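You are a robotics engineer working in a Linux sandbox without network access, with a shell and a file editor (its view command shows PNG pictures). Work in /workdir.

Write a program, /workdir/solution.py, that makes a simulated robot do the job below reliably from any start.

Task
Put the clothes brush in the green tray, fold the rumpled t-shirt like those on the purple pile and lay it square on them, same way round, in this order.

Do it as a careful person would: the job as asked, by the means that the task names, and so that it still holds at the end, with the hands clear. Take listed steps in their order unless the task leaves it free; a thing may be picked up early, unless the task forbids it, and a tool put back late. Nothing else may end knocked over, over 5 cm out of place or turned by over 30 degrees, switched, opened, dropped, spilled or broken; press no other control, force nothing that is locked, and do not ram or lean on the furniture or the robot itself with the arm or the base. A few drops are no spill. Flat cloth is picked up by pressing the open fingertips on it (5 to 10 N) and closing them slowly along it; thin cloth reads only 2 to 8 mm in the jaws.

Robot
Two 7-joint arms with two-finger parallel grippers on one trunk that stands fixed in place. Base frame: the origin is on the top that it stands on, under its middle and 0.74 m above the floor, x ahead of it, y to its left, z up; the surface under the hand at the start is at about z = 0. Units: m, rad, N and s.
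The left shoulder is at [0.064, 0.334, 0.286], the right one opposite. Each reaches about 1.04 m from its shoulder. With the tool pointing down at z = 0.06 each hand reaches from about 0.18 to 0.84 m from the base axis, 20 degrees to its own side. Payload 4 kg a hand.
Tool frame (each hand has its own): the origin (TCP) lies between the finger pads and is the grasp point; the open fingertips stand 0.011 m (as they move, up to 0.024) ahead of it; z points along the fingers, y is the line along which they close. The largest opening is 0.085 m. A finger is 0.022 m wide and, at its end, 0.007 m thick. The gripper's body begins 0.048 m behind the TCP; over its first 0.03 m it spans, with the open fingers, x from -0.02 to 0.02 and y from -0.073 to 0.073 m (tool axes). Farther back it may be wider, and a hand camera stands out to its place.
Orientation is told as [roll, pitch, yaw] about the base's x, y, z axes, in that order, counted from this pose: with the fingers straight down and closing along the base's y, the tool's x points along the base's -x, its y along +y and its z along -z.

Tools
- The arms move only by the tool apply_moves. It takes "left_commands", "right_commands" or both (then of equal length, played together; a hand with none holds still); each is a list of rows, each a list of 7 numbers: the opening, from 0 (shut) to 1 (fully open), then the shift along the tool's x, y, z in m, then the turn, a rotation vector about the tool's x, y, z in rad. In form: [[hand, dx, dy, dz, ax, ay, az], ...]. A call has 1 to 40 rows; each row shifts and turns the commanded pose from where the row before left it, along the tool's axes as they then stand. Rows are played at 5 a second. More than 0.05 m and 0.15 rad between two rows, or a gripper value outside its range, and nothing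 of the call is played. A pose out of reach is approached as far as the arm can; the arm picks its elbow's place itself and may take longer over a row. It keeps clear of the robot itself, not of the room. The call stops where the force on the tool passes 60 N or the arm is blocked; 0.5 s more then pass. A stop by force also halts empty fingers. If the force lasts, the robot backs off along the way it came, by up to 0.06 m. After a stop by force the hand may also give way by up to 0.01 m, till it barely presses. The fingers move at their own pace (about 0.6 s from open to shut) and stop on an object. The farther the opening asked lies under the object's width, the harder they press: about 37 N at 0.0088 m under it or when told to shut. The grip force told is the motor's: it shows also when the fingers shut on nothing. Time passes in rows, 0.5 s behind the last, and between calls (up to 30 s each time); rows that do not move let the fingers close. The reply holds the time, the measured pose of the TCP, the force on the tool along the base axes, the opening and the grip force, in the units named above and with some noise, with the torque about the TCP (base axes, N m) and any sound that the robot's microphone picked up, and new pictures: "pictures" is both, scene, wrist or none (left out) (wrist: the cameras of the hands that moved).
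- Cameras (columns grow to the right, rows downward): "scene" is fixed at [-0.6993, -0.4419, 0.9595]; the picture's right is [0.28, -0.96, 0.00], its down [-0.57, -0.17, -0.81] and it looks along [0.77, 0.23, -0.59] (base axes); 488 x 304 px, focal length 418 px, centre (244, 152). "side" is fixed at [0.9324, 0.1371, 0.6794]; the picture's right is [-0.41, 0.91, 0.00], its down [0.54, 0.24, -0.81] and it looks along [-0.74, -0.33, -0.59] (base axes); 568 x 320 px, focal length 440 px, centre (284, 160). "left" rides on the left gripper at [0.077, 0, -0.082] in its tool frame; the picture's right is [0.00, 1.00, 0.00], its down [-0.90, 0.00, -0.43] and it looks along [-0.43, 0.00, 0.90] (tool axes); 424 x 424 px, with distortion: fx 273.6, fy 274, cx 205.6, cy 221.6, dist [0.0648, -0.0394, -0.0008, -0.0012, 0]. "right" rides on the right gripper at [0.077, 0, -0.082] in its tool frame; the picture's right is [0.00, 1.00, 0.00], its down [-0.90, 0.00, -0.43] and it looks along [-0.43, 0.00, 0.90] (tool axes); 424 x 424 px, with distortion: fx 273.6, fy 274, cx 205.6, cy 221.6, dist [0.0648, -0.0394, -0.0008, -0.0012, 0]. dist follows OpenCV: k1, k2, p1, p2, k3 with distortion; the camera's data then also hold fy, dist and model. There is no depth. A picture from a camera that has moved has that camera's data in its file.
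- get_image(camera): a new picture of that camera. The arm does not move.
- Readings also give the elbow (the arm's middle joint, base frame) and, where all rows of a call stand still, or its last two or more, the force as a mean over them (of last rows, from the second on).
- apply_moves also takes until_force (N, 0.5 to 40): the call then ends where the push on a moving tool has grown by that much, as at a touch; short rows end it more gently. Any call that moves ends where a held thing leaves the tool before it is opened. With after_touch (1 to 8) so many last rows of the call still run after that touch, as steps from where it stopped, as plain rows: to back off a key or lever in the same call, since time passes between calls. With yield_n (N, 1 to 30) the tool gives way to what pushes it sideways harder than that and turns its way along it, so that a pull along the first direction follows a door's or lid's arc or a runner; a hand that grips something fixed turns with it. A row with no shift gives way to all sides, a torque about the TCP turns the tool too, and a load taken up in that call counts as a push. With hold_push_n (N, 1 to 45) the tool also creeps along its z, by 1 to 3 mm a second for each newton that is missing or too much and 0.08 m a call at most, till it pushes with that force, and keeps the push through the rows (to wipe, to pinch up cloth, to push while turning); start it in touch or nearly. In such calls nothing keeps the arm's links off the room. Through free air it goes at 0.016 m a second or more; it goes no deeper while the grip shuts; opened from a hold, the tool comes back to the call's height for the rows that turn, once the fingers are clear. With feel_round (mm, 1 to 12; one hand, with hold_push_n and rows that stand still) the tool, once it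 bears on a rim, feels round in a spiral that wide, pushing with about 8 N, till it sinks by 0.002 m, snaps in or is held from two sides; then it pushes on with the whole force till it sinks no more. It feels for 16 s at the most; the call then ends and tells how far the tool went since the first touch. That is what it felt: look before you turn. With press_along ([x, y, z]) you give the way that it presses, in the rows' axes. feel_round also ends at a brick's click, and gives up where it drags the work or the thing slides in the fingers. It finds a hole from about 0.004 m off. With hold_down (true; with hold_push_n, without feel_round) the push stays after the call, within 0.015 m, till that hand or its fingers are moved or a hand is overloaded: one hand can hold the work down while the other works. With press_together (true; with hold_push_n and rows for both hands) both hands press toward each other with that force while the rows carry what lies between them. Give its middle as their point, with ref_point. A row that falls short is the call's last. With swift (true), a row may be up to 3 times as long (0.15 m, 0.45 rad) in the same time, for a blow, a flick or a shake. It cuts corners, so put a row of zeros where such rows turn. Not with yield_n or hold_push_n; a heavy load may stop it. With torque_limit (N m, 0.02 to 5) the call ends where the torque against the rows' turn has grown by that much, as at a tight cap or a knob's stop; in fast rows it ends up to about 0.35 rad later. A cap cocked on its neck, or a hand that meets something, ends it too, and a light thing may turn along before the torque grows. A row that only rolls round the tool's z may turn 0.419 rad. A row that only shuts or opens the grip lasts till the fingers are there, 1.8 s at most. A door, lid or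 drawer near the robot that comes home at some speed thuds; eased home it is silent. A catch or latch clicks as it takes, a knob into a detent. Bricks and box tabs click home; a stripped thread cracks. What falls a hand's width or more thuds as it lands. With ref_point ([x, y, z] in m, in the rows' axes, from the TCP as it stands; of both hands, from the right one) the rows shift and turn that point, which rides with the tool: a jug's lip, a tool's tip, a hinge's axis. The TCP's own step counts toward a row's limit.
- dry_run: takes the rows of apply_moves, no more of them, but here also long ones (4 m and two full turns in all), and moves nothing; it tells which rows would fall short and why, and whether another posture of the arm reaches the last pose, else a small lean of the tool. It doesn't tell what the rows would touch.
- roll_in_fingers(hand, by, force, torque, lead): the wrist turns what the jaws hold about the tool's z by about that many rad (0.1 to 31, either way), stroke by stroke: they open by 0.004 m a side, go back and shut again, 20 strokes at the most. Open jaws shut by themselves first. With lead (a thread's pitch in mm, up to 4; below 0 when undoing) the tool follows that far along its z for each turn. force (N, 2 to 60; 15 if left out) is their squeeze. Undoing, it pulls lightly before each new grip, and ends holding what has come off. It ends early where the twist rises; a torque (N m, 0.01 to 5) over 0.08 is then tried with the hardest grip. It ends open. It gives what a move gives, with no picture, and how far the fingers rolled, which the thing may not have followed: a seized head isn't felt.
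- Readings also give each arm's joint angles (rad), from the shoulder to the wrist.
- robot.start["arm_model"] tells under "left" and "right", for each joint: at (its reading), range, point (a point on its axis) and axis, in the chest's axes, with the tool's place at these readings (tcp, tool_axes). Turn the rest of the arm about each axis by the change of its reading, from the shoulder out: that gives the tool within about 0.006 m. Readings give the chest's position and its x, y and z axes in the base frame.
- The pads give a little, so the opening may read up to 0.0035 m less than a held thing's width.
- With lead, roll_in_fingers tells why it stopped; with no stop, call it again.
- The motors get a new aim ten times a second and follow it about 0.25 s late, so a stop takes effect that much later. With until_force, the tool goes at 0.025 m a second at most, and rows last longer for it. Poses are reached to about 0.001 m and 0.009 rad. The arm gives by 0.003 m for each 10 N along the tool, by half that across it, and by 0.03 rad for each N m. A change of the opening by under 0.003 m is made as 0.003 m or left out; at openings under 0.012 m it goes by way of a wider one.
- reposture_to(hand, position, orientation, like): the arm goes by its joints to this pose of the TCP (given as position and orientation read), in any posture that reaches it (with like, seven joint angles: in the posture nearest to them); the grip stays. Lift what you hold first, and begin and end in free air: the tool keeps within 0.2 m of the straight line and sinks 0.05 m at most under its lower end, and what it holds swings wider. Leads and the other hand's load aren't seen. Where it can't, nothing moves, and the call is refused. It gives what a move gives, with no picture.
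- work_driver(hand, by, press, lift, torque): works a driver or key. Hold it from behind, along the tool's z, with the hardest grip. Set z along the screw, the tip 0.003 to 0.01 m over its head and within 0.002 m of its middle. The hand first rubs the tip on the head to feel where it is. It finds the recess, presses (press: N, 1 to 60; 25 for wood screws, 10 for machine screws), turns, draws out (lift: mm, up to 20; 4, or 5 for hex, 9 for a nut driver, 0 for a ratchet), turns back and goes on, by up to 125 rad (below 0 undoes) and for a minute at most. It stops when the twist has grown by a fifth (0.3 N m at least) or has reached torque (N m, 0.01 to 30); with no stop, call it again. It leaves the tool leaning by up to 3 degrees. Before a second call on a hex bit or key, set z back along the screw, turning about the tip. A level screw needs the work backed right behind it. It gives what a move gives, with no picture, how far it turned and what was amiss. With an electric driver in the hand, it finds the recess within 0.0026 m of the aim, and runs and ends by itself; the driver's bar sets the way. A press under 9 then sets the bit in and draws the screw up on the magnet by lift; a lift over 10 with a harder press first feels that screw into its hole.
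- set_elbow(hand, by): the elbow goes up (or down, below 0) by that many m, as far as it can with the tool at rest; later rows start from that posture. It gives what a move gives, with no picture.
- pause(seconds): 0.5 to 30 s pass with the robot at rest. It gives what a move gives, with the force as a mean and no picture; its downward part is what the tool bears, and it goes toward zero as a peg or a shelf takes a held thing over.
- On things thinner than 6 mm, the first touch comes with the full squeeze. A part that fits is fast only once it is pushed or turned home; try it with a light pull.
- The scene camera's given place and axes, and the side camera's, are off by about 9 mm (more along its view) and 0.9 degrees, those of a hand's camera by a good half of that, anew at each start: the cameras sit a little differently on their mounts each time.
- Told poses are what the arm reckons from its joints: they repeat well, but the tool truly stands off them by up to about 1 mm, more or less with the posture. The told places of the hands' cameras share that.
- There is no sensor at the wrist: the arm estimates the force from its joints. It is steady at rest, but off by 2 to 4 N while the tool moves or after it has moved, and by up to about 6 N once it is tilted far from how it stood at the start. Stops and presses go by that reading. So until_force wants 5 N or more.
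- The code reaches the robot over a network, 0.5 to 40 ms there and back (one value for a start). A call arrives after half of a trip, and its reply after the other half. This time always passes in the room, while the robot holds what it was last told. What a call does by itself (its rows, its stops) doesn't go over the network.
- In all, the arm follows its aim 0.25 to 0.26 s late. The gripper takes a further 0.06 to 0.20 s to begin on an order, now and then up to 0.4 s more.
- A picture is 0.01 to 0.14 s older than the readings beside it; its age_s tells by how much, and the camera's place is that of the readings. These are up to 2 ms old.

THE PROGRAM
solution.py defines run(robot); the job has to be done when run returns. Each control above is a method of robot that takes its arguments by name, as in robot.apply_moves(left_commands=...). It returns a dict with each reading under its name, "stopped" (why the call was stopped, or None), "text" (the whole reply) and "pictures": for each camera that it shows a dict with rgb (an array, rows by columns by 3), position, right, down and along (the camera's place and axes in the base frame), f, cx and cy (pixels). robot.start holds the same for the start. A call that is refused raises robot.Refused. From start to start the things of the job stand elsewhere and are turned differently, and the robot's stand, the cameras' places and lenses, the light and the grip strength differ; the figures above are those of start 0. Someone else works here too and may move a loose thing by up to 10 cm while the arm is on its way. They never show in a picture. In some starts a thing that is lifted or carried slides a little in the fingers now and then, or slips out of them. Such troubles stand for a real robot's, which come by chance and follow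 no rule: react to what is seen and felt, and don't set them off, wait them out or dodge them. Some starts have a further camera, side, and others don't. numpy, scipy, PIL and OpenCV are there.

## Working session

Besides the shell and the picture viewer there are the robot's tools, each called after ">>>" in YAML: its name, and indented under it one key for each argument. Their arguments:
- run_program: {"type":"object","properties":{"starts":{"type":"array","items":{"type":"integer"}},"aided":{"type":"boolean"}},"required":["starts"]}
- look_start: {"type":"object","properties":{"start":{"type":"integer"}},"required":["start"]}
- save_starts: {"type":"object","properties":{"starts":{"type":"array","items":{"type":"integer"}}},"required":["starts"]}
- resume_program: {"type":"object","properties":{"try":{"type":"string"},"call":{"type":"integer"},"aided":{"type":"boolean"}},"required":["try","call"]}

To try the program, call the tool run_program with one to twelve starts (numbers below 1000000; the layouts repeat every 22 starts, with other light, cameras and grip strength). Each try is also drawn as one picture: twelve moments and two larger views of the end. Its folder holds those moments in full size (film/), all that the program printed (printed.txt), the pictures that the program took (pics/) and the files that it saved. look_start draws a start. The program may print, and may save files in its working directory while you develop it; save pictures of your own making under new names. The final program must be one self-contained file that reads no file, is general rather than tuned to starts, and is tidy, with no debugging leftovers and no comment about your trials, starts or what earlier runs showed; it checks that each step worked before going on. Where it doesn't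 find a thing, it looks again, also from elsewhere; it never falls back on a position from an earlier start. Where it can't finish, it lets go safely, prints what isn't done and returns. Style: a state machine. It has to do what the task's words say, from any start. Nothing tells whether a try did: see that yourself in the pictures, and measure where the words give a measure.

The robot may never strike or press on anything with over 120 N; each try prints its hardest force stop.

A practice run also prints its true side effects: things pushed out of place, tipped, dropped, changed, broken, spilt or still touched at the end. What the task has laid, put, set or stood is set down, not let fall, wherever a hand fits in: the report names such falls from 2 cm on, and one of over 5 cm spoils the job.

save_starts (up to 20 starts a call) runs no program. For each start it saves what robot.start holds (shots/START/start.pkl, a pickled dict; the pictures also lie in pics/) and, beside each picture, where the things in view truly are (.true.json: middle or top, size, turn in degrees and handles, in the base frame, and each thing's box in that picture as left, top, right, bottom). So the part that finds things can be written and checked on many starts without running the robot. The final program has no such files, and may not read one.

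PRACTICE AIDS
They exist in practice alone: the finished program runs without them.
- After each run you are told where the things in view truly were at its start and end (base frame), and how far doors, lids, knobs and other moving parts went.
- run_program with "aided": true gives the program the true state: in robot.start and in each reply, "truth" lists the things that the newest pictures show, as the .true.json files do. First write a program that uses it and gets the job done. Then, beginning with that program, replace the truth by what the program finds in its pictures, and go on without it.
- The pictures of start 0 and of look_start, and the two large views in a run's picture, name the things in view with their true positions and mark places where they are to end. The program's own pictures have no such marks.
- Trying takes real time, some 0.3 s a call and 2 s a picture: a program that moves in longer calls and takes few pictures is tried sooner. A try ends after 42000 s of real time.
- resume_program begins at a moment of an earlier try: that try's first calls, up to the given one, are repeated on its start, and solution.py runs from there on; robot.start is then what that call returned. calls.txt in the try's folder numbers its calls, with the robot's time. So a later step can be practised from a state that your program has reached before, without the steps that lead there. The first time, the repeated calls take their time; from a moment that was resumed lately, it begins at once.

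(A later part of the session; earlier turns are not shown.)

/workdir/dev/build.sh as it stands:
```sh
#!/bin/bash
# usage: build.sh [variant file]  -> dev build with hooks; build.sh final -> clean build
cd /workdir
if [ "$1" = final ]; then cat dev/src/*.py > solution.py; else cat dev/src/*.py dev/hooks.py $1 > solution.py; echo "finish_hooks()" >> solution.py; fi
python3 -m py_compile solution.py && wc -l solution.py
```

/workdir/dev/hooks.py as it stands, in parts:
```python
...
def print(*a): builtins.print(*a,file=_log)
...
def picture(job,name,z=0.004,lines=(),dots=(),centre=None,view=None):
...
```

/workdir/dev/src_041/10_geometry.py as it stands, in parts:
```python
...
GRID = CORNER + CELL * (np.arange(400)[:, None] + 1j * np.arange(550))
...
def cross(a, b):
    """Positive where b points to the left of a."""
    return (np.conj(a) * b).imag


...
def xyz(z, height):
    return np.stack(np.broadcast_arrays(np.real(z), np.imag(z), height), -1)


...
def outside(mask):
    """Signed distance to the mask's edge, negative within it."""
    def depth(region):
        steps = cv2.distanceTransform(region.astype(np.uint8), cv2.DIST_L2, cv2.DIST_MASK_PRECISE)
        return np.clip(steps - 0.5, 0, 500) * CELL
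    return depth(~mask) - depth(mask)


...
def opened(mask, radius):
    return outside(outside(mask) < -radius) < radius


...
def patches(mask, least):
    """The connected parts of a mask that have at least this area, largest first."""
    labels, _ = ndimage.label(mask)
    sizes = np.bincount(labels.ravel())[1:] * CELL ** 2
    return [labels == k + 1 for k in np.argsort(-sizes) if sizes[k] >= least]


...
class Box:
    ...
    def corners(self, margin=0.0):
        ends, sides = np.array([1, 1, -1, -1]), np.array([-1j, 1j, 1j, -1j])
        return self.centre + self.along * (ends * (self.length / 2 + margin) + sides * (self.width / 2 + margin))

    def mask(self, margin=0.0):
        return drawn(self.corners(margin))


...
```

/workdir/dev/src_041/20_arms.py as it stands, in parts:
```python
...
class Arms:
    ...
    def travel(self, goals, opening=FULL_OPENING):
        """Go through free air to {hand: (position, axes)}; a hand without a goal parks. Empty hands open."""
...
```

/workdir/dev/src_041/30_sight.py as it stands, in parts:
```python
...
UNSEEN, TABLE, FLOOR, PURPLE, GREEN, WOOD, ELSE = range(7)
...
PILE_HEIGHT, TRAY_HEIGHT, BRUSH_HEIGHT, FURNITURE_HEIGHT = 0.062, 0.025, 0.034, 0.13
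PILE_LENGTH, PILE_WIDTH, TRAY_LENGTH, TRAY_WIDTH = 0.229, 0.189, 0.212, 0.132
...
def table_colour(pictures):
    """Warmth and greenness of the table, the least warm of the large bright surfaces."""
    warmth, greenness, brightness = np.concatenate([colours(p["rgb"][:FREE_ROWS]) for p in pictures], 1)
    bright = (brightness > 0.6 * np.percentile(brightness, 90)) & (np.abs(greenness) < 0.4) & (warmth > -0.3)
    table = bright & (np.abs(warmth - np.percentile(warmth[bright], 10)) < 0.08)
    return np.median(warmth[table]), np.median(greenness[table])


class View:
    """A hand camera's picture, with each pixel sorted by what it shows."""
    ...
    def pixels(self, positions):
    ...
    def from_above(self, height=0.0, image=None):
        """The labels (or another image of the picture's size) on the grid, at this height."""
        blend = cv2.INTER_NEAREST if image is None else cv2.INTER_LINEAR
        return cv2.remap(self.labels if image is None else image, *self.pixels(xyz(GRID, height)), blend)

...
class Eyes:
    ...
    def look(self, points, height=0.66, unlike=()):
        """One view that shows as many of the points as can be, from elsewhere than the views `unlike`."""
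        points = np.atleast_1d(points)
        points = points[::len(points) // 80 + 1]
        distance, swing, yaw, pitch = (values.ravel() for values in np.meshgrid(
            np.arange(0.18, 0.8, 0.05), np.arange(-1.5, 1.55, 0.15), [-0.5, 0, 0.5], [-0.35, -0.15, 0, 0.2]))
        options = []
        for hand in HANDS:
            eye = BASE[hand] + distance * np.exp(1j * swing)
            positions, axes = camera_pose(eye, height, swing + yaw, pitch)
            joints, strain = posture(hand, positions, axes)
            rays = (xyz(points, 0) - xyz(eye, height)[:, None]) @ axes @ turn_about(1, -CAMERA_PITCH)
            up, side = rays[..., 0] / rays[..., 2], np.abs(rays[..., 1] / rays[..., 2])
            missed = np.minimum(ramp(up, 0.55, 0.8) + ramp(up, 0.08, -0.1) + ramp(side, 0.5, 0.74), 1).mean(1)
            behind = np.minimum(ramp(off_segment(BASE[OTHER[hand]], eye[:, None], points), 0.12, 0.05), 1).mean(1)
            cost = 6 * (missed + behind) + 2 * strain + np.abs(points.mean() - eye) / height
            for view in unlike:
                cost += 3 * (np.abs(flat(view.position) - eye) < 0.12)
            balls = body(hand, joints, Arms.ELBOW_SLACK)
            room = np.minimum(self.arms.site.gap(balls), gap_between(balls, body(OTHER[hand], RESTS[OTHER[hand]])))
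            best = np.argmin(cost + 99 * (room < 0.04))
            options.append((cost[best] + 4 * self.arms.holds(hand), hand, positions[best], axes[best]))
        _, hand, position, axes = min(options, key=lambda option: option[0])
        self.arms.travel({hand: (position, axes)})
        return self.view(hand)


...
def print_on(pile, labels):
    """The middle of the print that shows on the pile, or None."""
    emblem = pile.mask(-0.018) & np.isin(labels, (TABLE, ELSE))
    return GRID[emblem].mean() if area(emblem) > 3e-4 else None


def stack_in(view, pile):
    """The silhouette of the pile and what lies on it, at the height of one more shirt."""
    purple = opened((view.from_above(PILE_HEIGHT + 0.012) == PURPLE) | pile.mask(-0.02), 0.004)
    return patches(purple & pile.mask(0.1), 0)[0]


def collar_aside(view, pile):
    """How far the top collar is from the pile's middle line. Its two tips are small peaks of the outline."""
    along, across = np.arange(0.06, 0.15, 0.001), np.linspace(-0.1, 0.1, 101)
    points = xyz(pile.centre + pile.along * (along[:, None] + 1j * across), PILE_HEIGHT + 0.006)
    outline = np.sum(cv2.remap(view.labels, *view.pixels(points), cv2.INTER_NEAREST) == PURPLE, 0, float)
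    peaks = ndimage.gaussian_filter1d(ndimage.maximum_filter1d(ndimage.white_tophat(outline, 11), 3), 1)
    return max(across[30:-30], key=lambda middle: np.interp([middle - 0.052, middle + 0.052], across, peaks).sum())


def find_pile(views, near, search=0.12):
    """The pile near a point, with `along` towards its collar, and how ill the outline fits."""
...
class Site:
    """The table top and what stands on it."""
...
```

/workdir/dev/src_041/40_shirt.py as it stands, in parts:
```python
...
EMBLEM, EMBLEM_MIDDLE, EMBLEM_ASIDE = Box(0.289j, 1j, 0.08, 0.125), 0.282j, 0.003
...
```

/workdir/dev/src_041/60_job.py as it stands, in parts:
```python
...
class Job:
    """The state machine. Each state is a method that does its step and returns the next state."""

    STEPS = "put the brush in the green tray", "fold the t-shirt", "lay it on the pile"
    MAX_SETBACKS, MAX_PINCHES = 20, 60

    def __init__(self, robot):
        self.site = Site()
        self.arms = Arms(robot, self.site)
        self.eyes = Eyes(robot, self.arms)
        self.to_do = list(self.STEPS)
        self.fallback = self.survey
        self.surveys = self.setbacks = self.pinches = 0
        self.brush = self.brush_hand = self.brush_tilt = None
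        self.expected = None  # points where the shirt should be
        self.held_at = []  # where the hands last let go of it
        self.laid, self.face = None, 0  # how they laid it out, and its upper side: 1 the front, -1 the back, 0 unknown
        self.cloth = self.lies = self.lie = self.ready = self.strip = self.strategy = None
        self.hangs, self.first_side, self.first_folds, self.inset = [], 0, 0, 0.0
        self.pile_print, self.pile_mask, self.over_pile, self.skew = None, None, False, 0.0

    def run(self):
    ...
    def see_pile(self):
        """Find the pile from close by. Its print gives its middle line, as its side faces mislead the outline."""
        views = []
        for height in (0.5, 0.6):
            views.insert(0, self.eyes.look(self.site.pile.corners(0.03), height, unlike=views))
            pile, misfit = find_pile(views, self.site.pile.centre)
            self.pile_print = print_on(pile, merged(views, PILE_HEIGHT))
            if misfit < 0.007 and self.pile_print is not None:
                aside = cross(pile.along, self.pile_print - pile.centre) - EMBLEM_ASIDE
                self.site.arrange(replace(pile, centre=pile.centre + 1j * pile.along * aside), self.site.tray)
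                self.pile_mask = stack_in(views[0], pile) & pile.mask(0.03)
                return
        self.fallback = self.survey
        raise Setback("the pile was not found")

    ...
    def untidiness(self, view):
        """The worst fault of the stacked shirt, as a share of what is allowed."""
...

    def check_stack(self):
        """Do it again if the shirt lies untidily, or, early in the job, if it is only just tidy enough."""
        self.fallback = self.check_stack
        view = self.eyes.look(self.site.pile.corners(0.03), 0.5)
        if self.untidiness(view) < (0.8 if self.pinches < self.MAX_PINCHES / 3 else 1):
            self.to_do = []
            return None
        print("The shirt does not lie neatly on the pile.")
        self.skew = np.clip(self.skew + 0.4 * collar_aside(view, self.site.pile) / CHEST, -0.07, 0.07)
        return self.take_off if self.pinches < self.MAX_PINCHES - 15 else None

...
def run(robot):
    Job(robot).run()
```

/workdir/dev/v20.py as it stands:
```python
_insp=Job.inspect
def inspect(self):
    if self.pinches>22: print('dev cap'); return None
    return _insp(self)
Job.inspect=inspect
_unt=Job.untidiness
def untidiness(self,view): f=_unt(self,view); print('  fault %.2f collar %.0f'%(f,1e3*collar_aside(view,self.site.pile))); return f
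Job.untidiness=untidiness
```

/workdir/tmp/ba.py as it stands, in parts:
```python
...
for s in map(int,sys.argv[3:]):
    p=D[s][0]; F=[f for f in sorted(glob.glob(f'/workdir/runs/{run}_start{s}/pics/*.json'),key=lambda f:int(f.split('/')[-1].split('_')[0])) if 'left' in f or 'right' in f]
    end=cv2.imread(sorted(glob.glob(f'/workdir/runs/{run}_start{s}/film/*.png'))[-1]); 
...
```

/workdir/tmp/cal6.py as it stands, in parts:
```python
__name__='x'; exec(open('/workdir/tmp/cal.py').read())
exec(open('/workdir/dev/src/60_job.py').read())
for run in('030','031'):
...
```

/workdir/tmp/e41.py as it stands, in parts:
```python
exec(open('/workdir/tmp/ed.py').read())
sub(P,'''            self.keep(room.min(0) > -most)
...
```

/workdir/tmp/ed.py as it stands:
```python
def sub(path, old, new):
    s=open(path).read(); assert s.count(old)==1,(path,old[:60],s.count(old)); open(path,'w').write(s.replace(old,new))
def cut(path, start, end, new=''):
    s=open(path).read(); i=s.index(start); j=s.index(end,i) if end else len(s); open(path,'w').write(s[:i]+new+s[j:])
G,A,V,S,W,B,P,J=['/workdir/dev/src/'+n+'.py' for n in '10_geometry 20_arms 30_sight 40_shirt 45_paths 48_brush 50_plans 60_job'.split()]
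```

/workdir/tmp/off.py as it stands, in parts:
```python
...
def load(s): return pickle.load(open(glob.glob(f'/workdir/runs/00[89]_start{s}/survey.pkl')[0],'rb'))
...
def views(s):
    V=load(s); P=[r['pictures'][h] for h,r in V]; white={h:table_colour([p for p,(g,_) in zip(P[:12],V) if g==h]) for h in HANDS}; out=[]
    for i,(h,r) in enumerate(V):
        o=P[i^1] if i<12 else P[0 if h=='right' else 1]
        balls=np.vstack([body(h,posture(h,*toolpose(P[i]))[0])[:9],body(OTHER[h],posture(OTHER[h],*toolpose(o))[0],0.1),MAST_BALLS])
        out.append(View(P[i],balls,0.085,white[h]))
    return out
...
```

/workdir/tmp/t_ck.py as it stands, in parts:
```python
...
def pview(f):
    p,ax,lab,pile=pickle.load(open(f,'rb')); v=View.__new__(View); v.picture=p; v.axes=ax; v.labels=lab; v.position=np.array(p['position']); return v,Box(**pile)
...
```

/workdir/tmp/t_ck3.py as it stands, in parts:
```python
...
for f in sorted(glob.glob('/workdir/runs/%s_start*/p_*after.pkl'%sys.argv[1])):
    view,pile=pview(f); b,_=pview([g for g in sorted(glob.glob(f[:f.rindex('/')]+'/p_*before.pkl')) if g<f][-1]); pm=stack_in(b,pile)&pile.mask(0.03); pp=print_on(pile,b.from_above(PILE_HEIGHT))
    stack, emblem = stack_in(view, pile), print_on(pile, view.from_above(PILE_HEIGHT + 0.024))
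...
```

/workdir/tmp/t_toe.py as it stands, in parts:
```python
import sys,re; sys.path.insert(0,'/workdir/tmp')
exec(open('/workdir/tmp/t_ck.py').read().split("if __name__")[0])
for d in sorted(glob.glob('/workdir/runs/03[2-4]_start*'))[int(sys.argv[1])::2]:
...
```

```bash
cd /workdir; cat tmp/t_ck.py | head -12; sed -n 48,83p dev/src/30_sight.py; grep -n "def table_colour" -A12 dev/src/30_sight.py; grep -n "def view" -A14 dev/src/30_sight.py; sed -n 66,82p dev/src/10_geometry.py
```

```text
exec(open('/workdir/tmp/off.py').read())
sys.path.insert(0,'/workdir/tmp'); from tr33 import D
def pview(f):
    p,ax,lab,pile=pickle.load(open(f,'rb')); v=View.__new__(View); v.picture=p; v.axes=ax; v.labels=lab; v.position=np.array(p['position']); return v,Box(**pile)
if __name__=='__main__':
  for f in sorted(glob.glob('/workdir/runs/%s_start*/p_*after.pkl'%sys.argv[1])):
    v,pile=pview(f); s=int(f.split('start')[1].split('/')[0]); own=lambda z:(z-pile.centre)/pile.along*1e3
    L=v.from_above(0.086); e=own(GRID[pile.mask(-0.005)&np.isin(L,(TABLE,ELSE))&(outside(solid(L==PURPLE))<-0.008)]); c=e.mean(); ang=np.degrees(np.angle(-((e-c)**2).mean())/2)
    L=v.from_above(0.074); o=own(GRID[patches(solid(L==PURPLE)&pile.mask(0.1),0)[0]])
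    prof=[[int((sd*o.imag)[np.abs(o.real-x)<6].max(initial=0)) for x in(-90,-45,0,30,55,70,85)] for sd in(1,-1)]
    t=''
    if s in D: p,m,cc,n=D[s]; t='neck %3.0f'%own(complex(*n)).imag
        """Correct the camera's told place and axes by a shift and a turn in its own frame."""
        axes = np.array([self.picture["right"], self.picture["down"], self.picture["along"]])
        self.position = self.picture["position"] + error[:3] @ axes
        self.axes = Rotation.from_rotvec(error[3:]).as_matrix().T @ axes
        return self

    def grain(self, blur):
        """The fine shading of the table in this picture."""
        table = np.float32(self.labels == TABLE)
        fine, coarse = (cv2.GaussianBlur(np.log(self.light) * table, (0, 0), size)
                        / (cv2.GaussianBlur(table, (0, 0), size) + 1e-6) for size in (blur, 3 * blur))
        return fine - coarse

    def hide_robot(self, balls, finger_width):
        self.labels[-14:] = UNSEEN
        if finger_width > 0.08:
            self.labels[FREE_ROWS:, :118] = self.labels[FREE_ROWS:, 292:] = UNSEEN
        else:
            self.labels[FREE_ROWS - 10:] = UNSEEN
        for first, second in zip(balls[:-1], balls[1:]):
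            for ball in np.linspace(first, second, 4) if np.linalg.norm(first - second) < 0.13 else [first]:
                offset = self.axes @ (ball[:3] - self.position)
                if offset[2] > 0.08 and np.hypot(*offset[:2]) < 1.3 * offset[2]:
                    radius = self.picture["f"] * (ball[3] + 0.008) * np.linalg.norm(offset) / offset[2] ** 2
                    cv2.circle(self.labels, [int(v) for v in self.pixels(ball[:3])], int(radius), UNSEEN, -1)

    def pixels(self, positions):
        offset = (positions - self.position) @ self.axes.T
        x, y = np.clip(np.moveaxis(offset[..., :2] / np.maximum(offset[..., 2:], 1e-3), -1, 0), -1.3, 1.3)
        k1, k2, p1, p2, k3 = self.picture.get("dist", np.zeros(5))
        r2 = x * x + y * y
        gain = 1 + r2 * (k1 + r2 * (k2 + r2 * k3))
        x, y = x * gain + 2 * p1 * x * y + p2 * (r2 + 2 * x * x), y * gain + p1 * (r2 + 2 * y * y) + 2 * p2 * x * y
        return (np.float32(x * self.picture["f"] + self.picture["cx"]),
                np.float32(y * self.picture.get("fy", self.picture["f"]) + self.picture["cy"]))

20:def table_colour(pictures):
21-    """Warmth and greenness of the table, the least warm of the large bright surfaces."""
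22-    warmth, greenness, brightness = np.concatenate([colours(p["rgb"][:FREE_ROWS]) for p in pictures], 1)
23-    bright = (brightness > 0.6 * np.percentile(brightness, 90)) & (np.abs(greenness) < 0.4) & (warmth > -0.3)
24-    table = bright & (np.abs(warmth - np.percentile(warmth[bright], 10)) < 0.08)
25-    return np.median(warmth[table]), np.median(greenness[table])
26-
27-
28-class View:
29-    """A hand camera's picture, with each pixel sorted by what it shows."""
30-
31-    def __init__(self, picture, robot_balls, finger_width, white, error=np.zeros(6)):
32-        self.picture = picture
149:    def view(self, hand):
150-        return View(*self.shoot(hand), self.white[hand], self.error[hand])
151-
152-    def survey(self, distance=0.3):
153-        """Views all round both arms. They also tell each camera's colours and how it sits."""
154-        shots = {hand: [] for hand in HANDS}
155-        for swings, yaw in (((0.2, 0.2), 0.55), ((0.2, 0.2), -0.55), ((1.1, -0.4), 0), ((1.1, -1.1), 0),
156-                            ((-0.4, 1.1), 0), ((-1.1, 1.1), 0)):
157-            goals = {}
158-            for hand, swing, side in zip(HANDS, swings, (1, -1)):
159-                goals[hand] = camera_pose(BASE[hand] + distance * np.exp(1j * side * swing), 0.64,
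160-                                          side * (swing + yaw))
161-            self.arms.travel(goals)
162-            for hand in HANDS:
163-                shots[hand].append(self.shoot(hand))
def at(field, z):
    return field[cell(z)]


def between_cells(field, z):
    index = (z - CORNER) / CELL
    return ndimage.map_coordinates(field, [index.real, index.imag], order=1, mode="nearest")


def outside(mask):
    """Signed distance to the mask's edge, negative within it."""
    def depth(region):
        steps = cv2.distanceTransform(region.astype(np.uint8), cv2.DIST_L2, cv2.DIST_MASK_PRECISE)
        return np.clip(steps - 0.5, 0, 500) * CELL
    return depth(~mask) - depth(mask)
```

```bash
cd /workdir; cat > tmp/t_wedge.py <<'E'
import sys; sys.path.insert(0,'/workdir/tmp')
exec(open('/workdir/tmp/t_ck.py').read().split("if __name__")[0])
import importlib,os
def fview(f,white=None):
    J=json.load(open(f)); J={k:np.array(v) if isinstance(v,list) else v for k,v in J.items()}; J['rgb']=cv2.imread(f[:-4]+'png')[:,:,::-1].copy()
    return View(J,np.array([[9,9,9,.01]]*2),0.085,table_colour([J]))
def pairs():
    out=[]
    for f in sorted(glob.glob('/workdir/runs/0[34]*_start*/p_*after.pkl')):
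        if f[14:17] not in('033','034','040'): continue
        view,pile=pview(f); b,_=pview([g for g in sorted(glob.glob(f[:f.rindex('/')]+'/p_*before.pkl')) if g<f][-1]); out.append((f[23:26]+f[28:31],view,b,pile))
    for run in('041','042','043'):
      if os.path.exists(f'/workdir/tmp/tr{run[1:]}.py'):
        for s,(p,*_) in importlib.import_module('tr'+run[1:]).D.items():
            F=[f for f in sorted(glob.glob(f'/workdir/runs/{run}_start{s}/pics/*.json'),key=lambda f:int(f.split('/')[-1].split('_')[0])) if 'left' in f or 'right' in f]
            b,v=fview(F[-4]),fview(F[-1]); pile,_=find_pile([b],complex(*p[:2])); pp=print_on(pile,b.from_above(PILE_HEIGHT))
            out.append((str(s),v,b,replace(pile,centre=pile.centre+1j*pile.along*(cross(pile.along,pp-pile.centre)-EMBLEM_ASIDE))))
    return out
def old(view,b,pile):
    pm=stack_in(b,pile)&pile.mask(0.03); pp=print_on(pile,b.from_above(PILE_HEIGHT)); stack, emblem = stack_in(view, pile), print_on(pile, view.from_above(PILE_HEIGHT + 0.024))
    beyond = np.sort(outside(pile.mask()) * (stack & (outside(pm) > 0.004)), axis=None)[-5]; width = np.ptp(np.quantile(cross(pile.along, GRID[stack]), [0.001, 0.999])); sh=(emblem-pp)/pile.along
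    return max(beyond / 0.015, abs(width - PILE_WIDTH) / 0.025, abs(collar_aside(view,pile)) / 0.023, abs(sh.real) / 0.035, abs(sh.imag) / 0.023)
def sides(view,pile,h):
    along,across=np.arange(-0.094,0.1,0.004),np.arange(0.06,0.14,0.001)
    return np.array([0.06+0.001*np.sum(cv2.remap(view.labels,*view.pixels(xyz(pile.centre+pile.along*(along[:,None]+1j*s*across),h)),cv2.INTER_NEAREST)==PURPLE,1) for s in(1,-1)])
def tile(view,pile,txt):
    N=230; size=.28; t=np.linspace(-size/2,size/2,N); im=cv2.remap(view.picture['rgb'],*view.pixels(xyz(pile.centre+pile.along*(-t[:,None]-1j*t[None,:]),.07)),cv2.INTER_CUBIC)[:,:,::-1]; im=np.uint8(255*(im/255.)**.7).copy()
    cv2.putText(im,txt,(2,N-5),0,.42,(0,0,0),1,cv2.LINE_AA); return im
if __name__=='__main__':
    R=[]
    for n,v,b,pile in pairs():
        A,B=sides(v,pile,PILE_HEIGHT+.008),sides(b,pile,PILE_HEIGHT); A=ndimage.median_filter(A,(1,3)); g=(A.max(1)-np.quantile(B,.75,axis=1)).max()
        R.append((g,tile(v,pile,'%s g%.0f old %.2f'%(n,1e3*g,old(v,b,pile)))))
    R.sort(key=lambda r:-r[0]); print(len(R),[round(1e3*r[0]) for r in R]); ims=[r[1] for r in R][:40]
    cv2.imwrite('/workdir/tmp/wedge.png',np.vstack([np.hstack(ims[i:i+8]) for i in range(0,40,8)]))
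E
python3 tmp/t_wedge.py
```

```text
57 [25, 23, 22, 21, 20, 20, 20, 19, 19, 17, 17, 16, 16, 15, 15, 15, 15, 14, 14, 14, 14, 13, 13, 13, 12, 12, 12, 11, 11, 10, 10, 10, 9, 8, 6, 5, 5, 5, 5, 5, 4, 4, 4, 4, 3, 2, 2, 1, 1, 1, 0, 0, 0, 0, 0, 0, -1]
```

View /workdir/tmp/wedge.png

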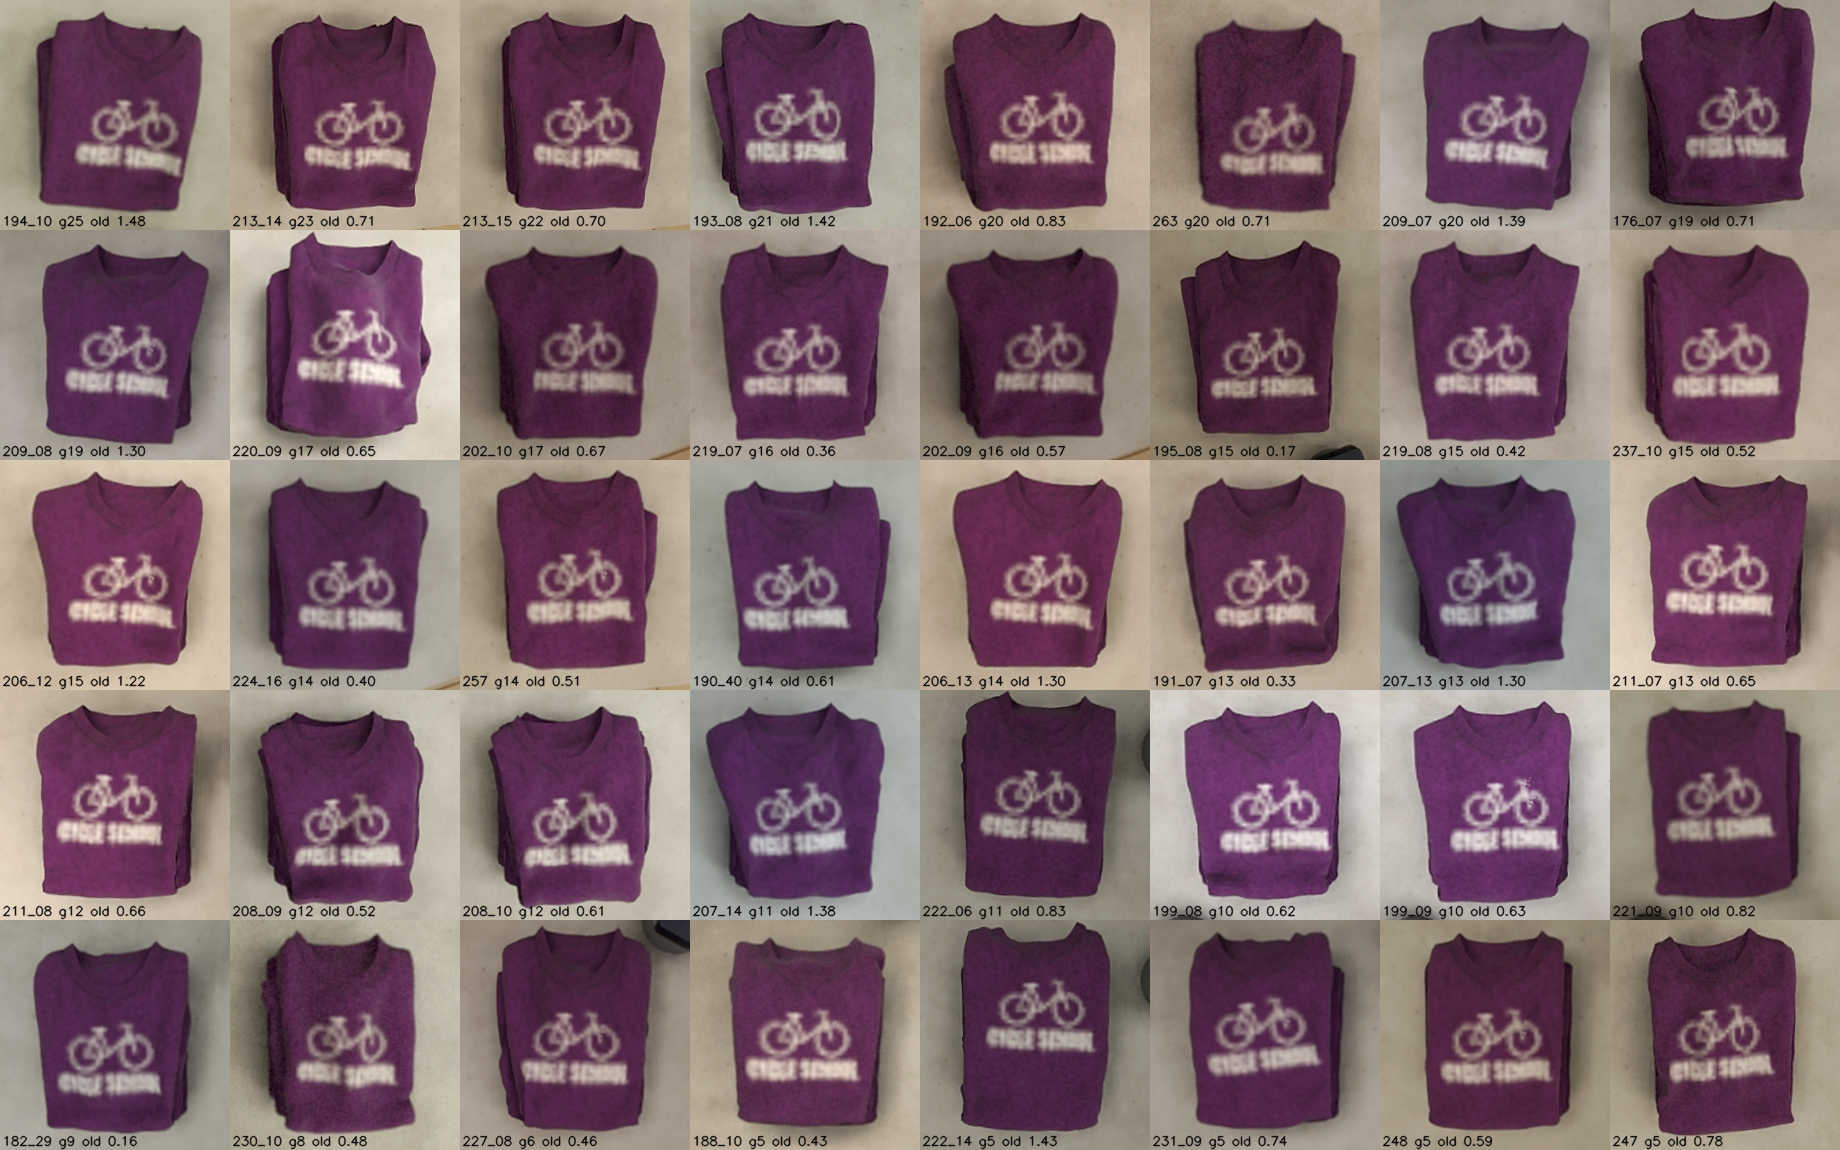

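```bash
cd /workdir; cat > tmp/e42.py <<'E'
exec(open('/workdir/tmp/ed.py').read())
cut(V,'def stack_in(view, pile):','def collar_aside(','''def stack_in(view, pile, rise):
    """The silhouette of the pile and what lies on it, so far above the pile's top."""
    purple = opened((view.from_above(PILE_HEIGHT + rise) == PURPLE) | pile.mask(-0.02), 0.004)
    return patches(purple & pile.mask(0.1), 0)[0]


def flanks(mask, pile):
    """How far a silhouette reaches to the left and to the right of the pile's middle line."""
    return np.abs(np.quantile(cross(pile.along, GRID[mask] - pile.centre), [0.999, 0.001]))


''')
sub(J,"stack_in(views[0], pile) &","stack_in(views[0], pile, 0.004) &")
cut(J,'        stack, emblem = stack_in(view, pile), print_on','    def check_stack','''        stack, emblem = stack_in(view, pile, 0.012), print_on(pile, view.from_above(PILE_HEIGHT + 0.024))
        if emblem is None:
            return np.inf
        beyond = np.sort(outside(pile.mask()) * (stack & (outside(self.pile_mask) > 0.004)), axis=None)[-5]
        reach, collar, shift = flanks(stack, pile), collar_aside(view, pile), (emblem - self.pile_print) / pile.along
        jutting = reach - flanks(self.pile_mask, pile) - [collar / 2, -collar / 2]  # past the shirt's own top layer
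        return max(beyond / 0.015, jutting.max() / 0.013, abs(reach.sum() - PILE_WIDTH) / 0.025, abs(collar) / 0.023,
                   abs(shift.real) / 0.035, abs(shift.imag) / 0.023)

''')
E
python3 tmp/e42.py; cat > tmp/t_w2.py <<'E'
src=open('/workdir/tmp/t_wedge.py').read(); exec(src[:src.rindex("if __name__")]); exec(open('/workdir/dev/src/60_job.py').read())
R=[]
for n,v,b,pile in pairs():
    j=Job.__new__(Job); j.site=Site(); j.site.pile=pile; j.pile_mask=stack_in(b,pile,.004)&pile.mask(.03); j.pile_print=print_on(pile,b.from_above(PILE_HEIGHT))
    c=collar_aside(v,pile); g=flanks(stack_in(v,pile,.012),pile)-flanks(j.pile_mask,pile)-[c/2,-c/2]; f=j.untidiness(v); d=np.linalg.norm(v.position-b.position)
    if d>.004: print(n,'moved',round(d,3))
    R.append((g.max(),tile(v,pile,'%s j%.0f/%.0f f%.2f'%(n,*(1e3*g),f)),n,f))
R.sort(key=lambda r:-r[0]); print([(r[2],round(float(r[3]),2)) for r in R if int(r[2][:3])>=220]); ims=[r[1] for r in R][:40]
cv2.imwrite('/workdir/tmp/wedge.png',np.vstack([np.hstack(ims[i:i+8]) for i in range(0,40,8)]))
E
python3 tmp/t_w2.py
```

```text
182_29 moved 0.099
191_07 moved 0.099
196_08 moved 0.064
211_07 moved 0.115
211_08 moved 0.115
228_19 moved 0.079
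248 moved 0.1
255 moved 0.115
262 moved 0.064
[('237_10', 1.43), ('255', 1.39), ('263', 0.93), ('224_16', 0.91), ('220_09', 0.85), ('257', 0.85), ('228_08', 0.96), ('224_07', 0.87), ('221_09', 0.82), ('247', 0.78), ('262', 0.53), ('231_09', 0.74), ('230_10', 0.48), ('238_07', 0.66), ('222_06', 0.83), ('249', 0.59), ('222_14', 1.43), ('258', 0.57), ('228_19', 0.59), ('239_17', 0.53), ('248', 0.59), ('227_08', 0.46), ('221_21', 0.84), ('254', 0.63), ('244', 0.78), ('256', 0.55)]
```

View /workdir/tmp/wedge.png

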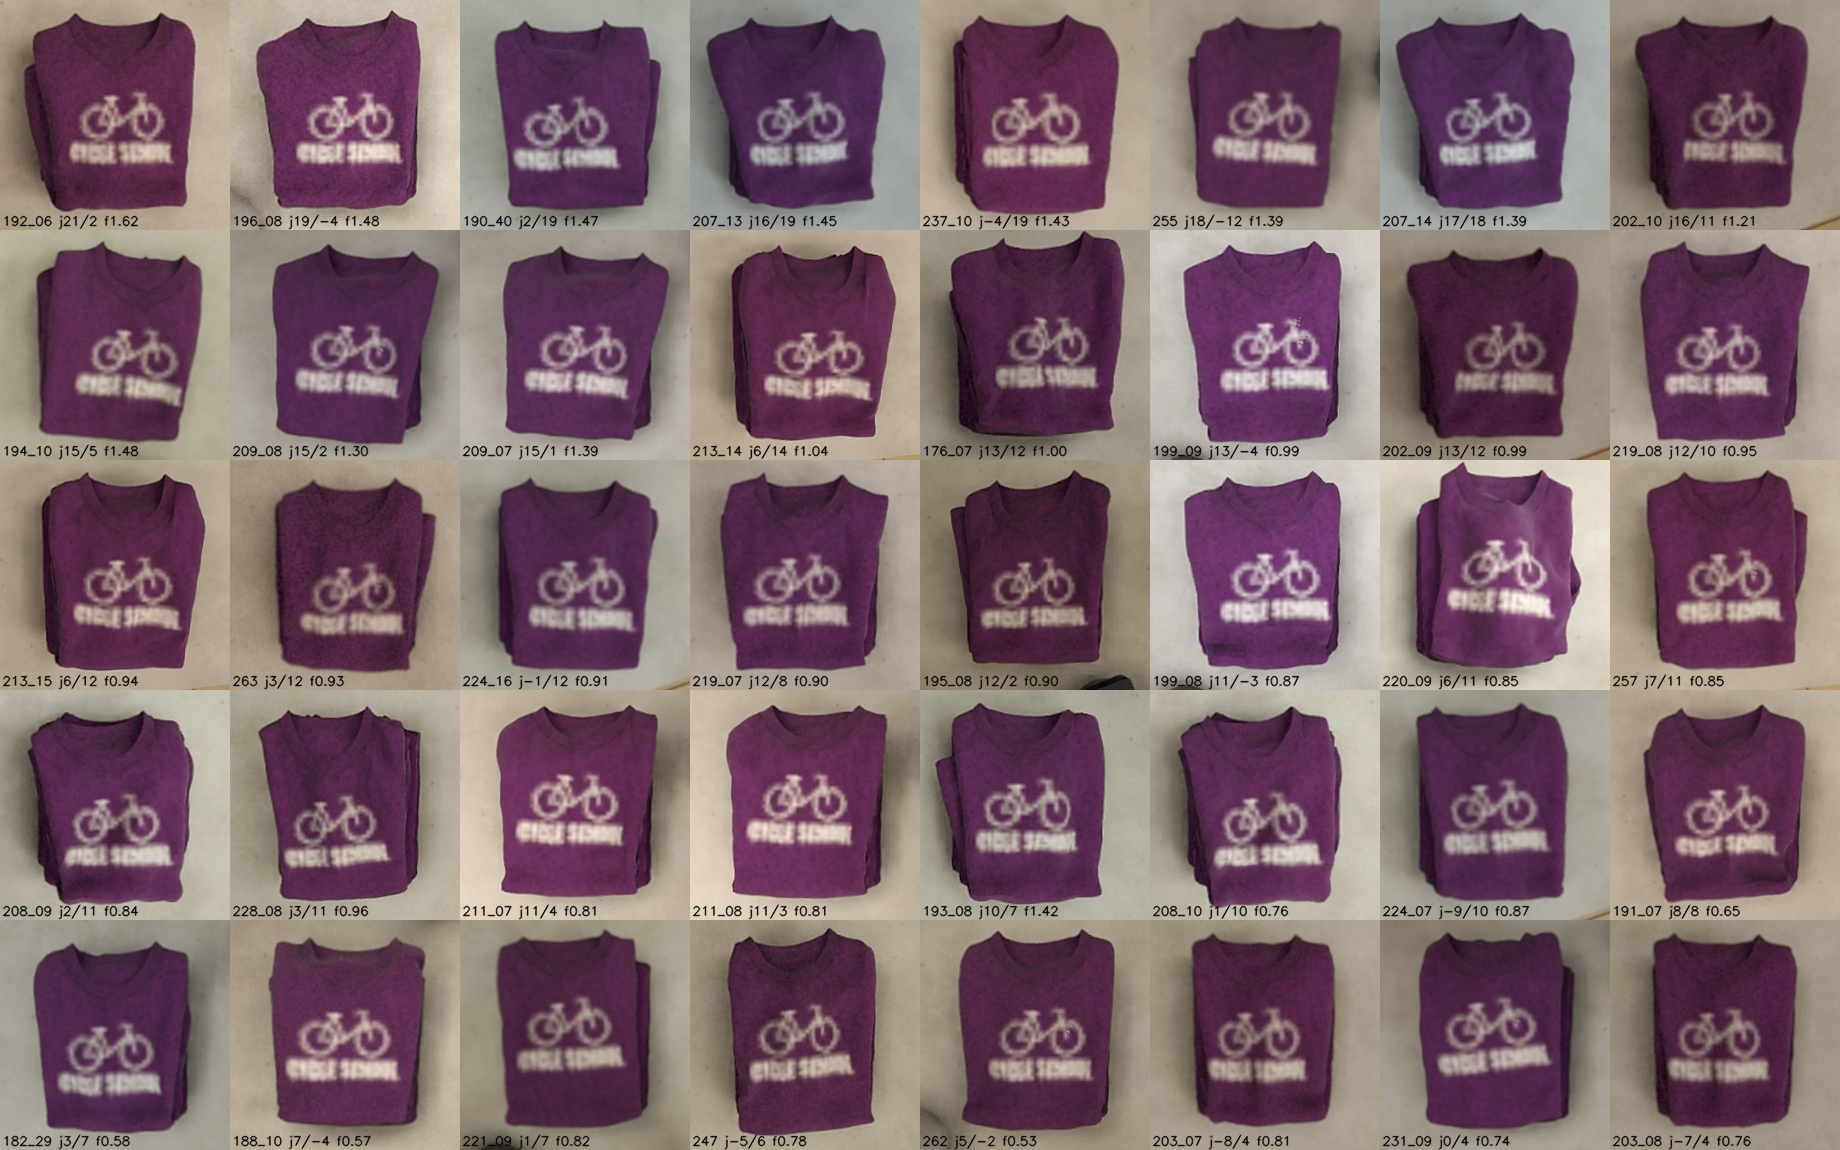

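```bash
cd /workdir; grep -n "class Eyes" -A10 dev/src/30_sight.py; cat > tmp/e42b.py <<'E'
exec(open('/workdir/tmp/ed.py').read())
sub(V,'''        _, hand, position, axes = min(options, key=lambda option: option[0])
        self.arms.travel({hand: (position, axes)})
''','''        self.vantage = min(options, key=lambda option: option[0])[1:]
        return self.look_from(*self.vantage)

    def look_from(self, hand, position, axes):
        self.arms.travel({hand: (position, axes)})
''')
sub(J,'''                self.pile_mask = stack_in(views[0], pile, 0.004) & pile.mask(0.03)
''','''                self.pile_mask = stack_in(views[0], pile, 0.004) & pile.mask(0.03)
                self.pile_vantage = self.eyes.vantage
''')
sub(J,'''        self.pile_print, self.pile_mask, self.over_pile, self.skew = None, None, False, 0.0
''','''        self.pile_print = self.pile_mask = self.pile_vantage = None  # how the bare pile looked, and from where
        self.over_pile, self.skew = False, 0.0
''')
sub(J,"view = self.eyes.look(self.site.pile.corners(0.03), 0.5)","view = self.eyes.look_from(*self.pile_vantage)")
sub(J,"jutting.max() / 0.013","jutting.max() / 0.011")
sub(J,"MAX_SETBACKS, MAX_PINCHES = 20, 60","MAX_SETBACKS, MAX_PINCHES = 20, 70")
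sub(J,"self.pinches < self.MAX_PINCHES / 3","self.pinches < self.MAX_PINCHES / 4")
sub(J,"self.MAX_PINCHES - 15","self.MAX_PINCHES - 22")
E
python3 tmp/e42b.py
```

```text
137:class Eyes:
138-    """Takes the hand cameras to where they see what is asked for."""
139-
140-    def __init__(self, robot, arms):
141-        self.robot, self.arms = robot, arms
142-        self.white, self.error = {}, {}
143-
144-    def shoot(self, hand):
145-        balls = np.vstack([body(hand, self.arms.joints(hand))[:9], body(OTHER[hand], self.arms.joints(OTHER[hand])),
146-                           MAST_BALLS])
147-        return self.robot.get_image(camera=hand)["pictures"][hand], balls, self.arms.width(hand)
```

```bash
cd /workdir; python3 - <<'E'
exec(open('/workdir/tmp/ed.py').read())
sub(V,'''        self.white, self.error = {}, {}
''','''        self.white, self.error = {}, {}
        self.vantage = None  # the hand and the pose of the last look
''')
E
dev/build.sh dev/v20.py; time dev/mockall.sh 0 5; for s in 0 5; do grep -E "TRACE|fault|Done|done" tmp/m_start$s/log.txt | tr '\n' ';' | cut -c1-600; echo; done; python3 tmp/t_w2.py | tail -1; sed -n '/def untidiness/,/def take_off/p' dev/src/60_job.py
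```

```text
2284 solution.py
0 t330 bad 0 D0.6 D0.4 O1.7 hesl7.9 F3.6 G0.3 T3.5 | [] Done. neck 0.095 -0.005
5 t310 bad 0 D0.9 D0.9 O3.6 shsh16.2 F4.3 G0.8 T2.2 | [] Done. neck 0.087 -0.013
  fault 0.32 collar 0;Done.;

  fault 0.71 collar -16;Done.;

[('237_10', 1.69), ('255', 1.65), ('263', 1.1), ('224_16', 1.07), ('220_09', 1.01), ('257', 1.0), ('228_08', 0.98), ('224_07', 0.87), ('221_09', 0.82), ('247', 0.78), ('262', 0.53), ('231_09', 0.74), ('230_10', 0.48), ('238_07', 0.66), ('222_06', 0.83), ('249', 0.59), ('222_14', 1.43), ('258', 0.57), ('228_19', 0.59), ('239_17', 0.53), ('248', 0.59), ('227_08', 0.46), ('221_21', 0.84), ('254', 0.63), ('244', 0.78), ('256', 0.55)]
    def untidiness(self, view):
        """The worst fault of the stacked shirt, as a share of what is allowed."""
        pile = self.site.pile
        stack, emblem = stack_in(view, pile, 0.012), print_on(pile, view.from_above(PILE_HEIGHT + 0.024))
        if emblem is None:
            return np.inf
        beyond = np.sort(outside(pile.mask()) * (stack & (outside(self.pile_mask) > 0.004)), axis=None)[-5]
        reach, collar, shift = flanks(stack, pile), collar_aside(view, pile), (emblem - self.pile_print) / pile.along
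        jutting = reach - flanks(self.pile_mask, pile) - [collar / 2, -collar / 2]  # past the shirt's own top layer
        return max(beyond / 0.015, jutting.max() / 0.011, abs(reach.sum() - PILE_WIDTH) / 0.025, abs(collar) / 0.023,
                   abs(shift.real) / 0.035, abs(shift.imag) / 0.023)

    def check_stack(self):
        """Do it again if the shirt lies untidily, or, early in the job, if it is only just tidy enough."""
        self.fallback = self.check_stack
        view = self.eyes.look_from(*self.pile_vantage)
        if self.untidiness(view) < (0.8 if self.pinches < self.MAX_PINCHES / 4 else 1):
            self.to_do = []
            return None
        print("The shirt does not lie neatly on the pile.")
        self.skew = np.clip(self.skew + 0.4 * collar_aside(view, self.site.pile) / CHEST, -0.07, 0.07)
        return self.take_off if self.pinches < self.MAX_PINCHES - 22 else None

    def take_off(self):
real	1m52.248s
user	3m22.490s
sys	0m13.203s
```

```bash
cd /workdir; dev/build.sh final; cp -r dev/src dev/src_042; cp solution.py dev/final_042.py; awk 'length>120' solution.py | wc -l; grep -c "development hooks" solution.py
```

```text
2146 solution.py
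0
0
```

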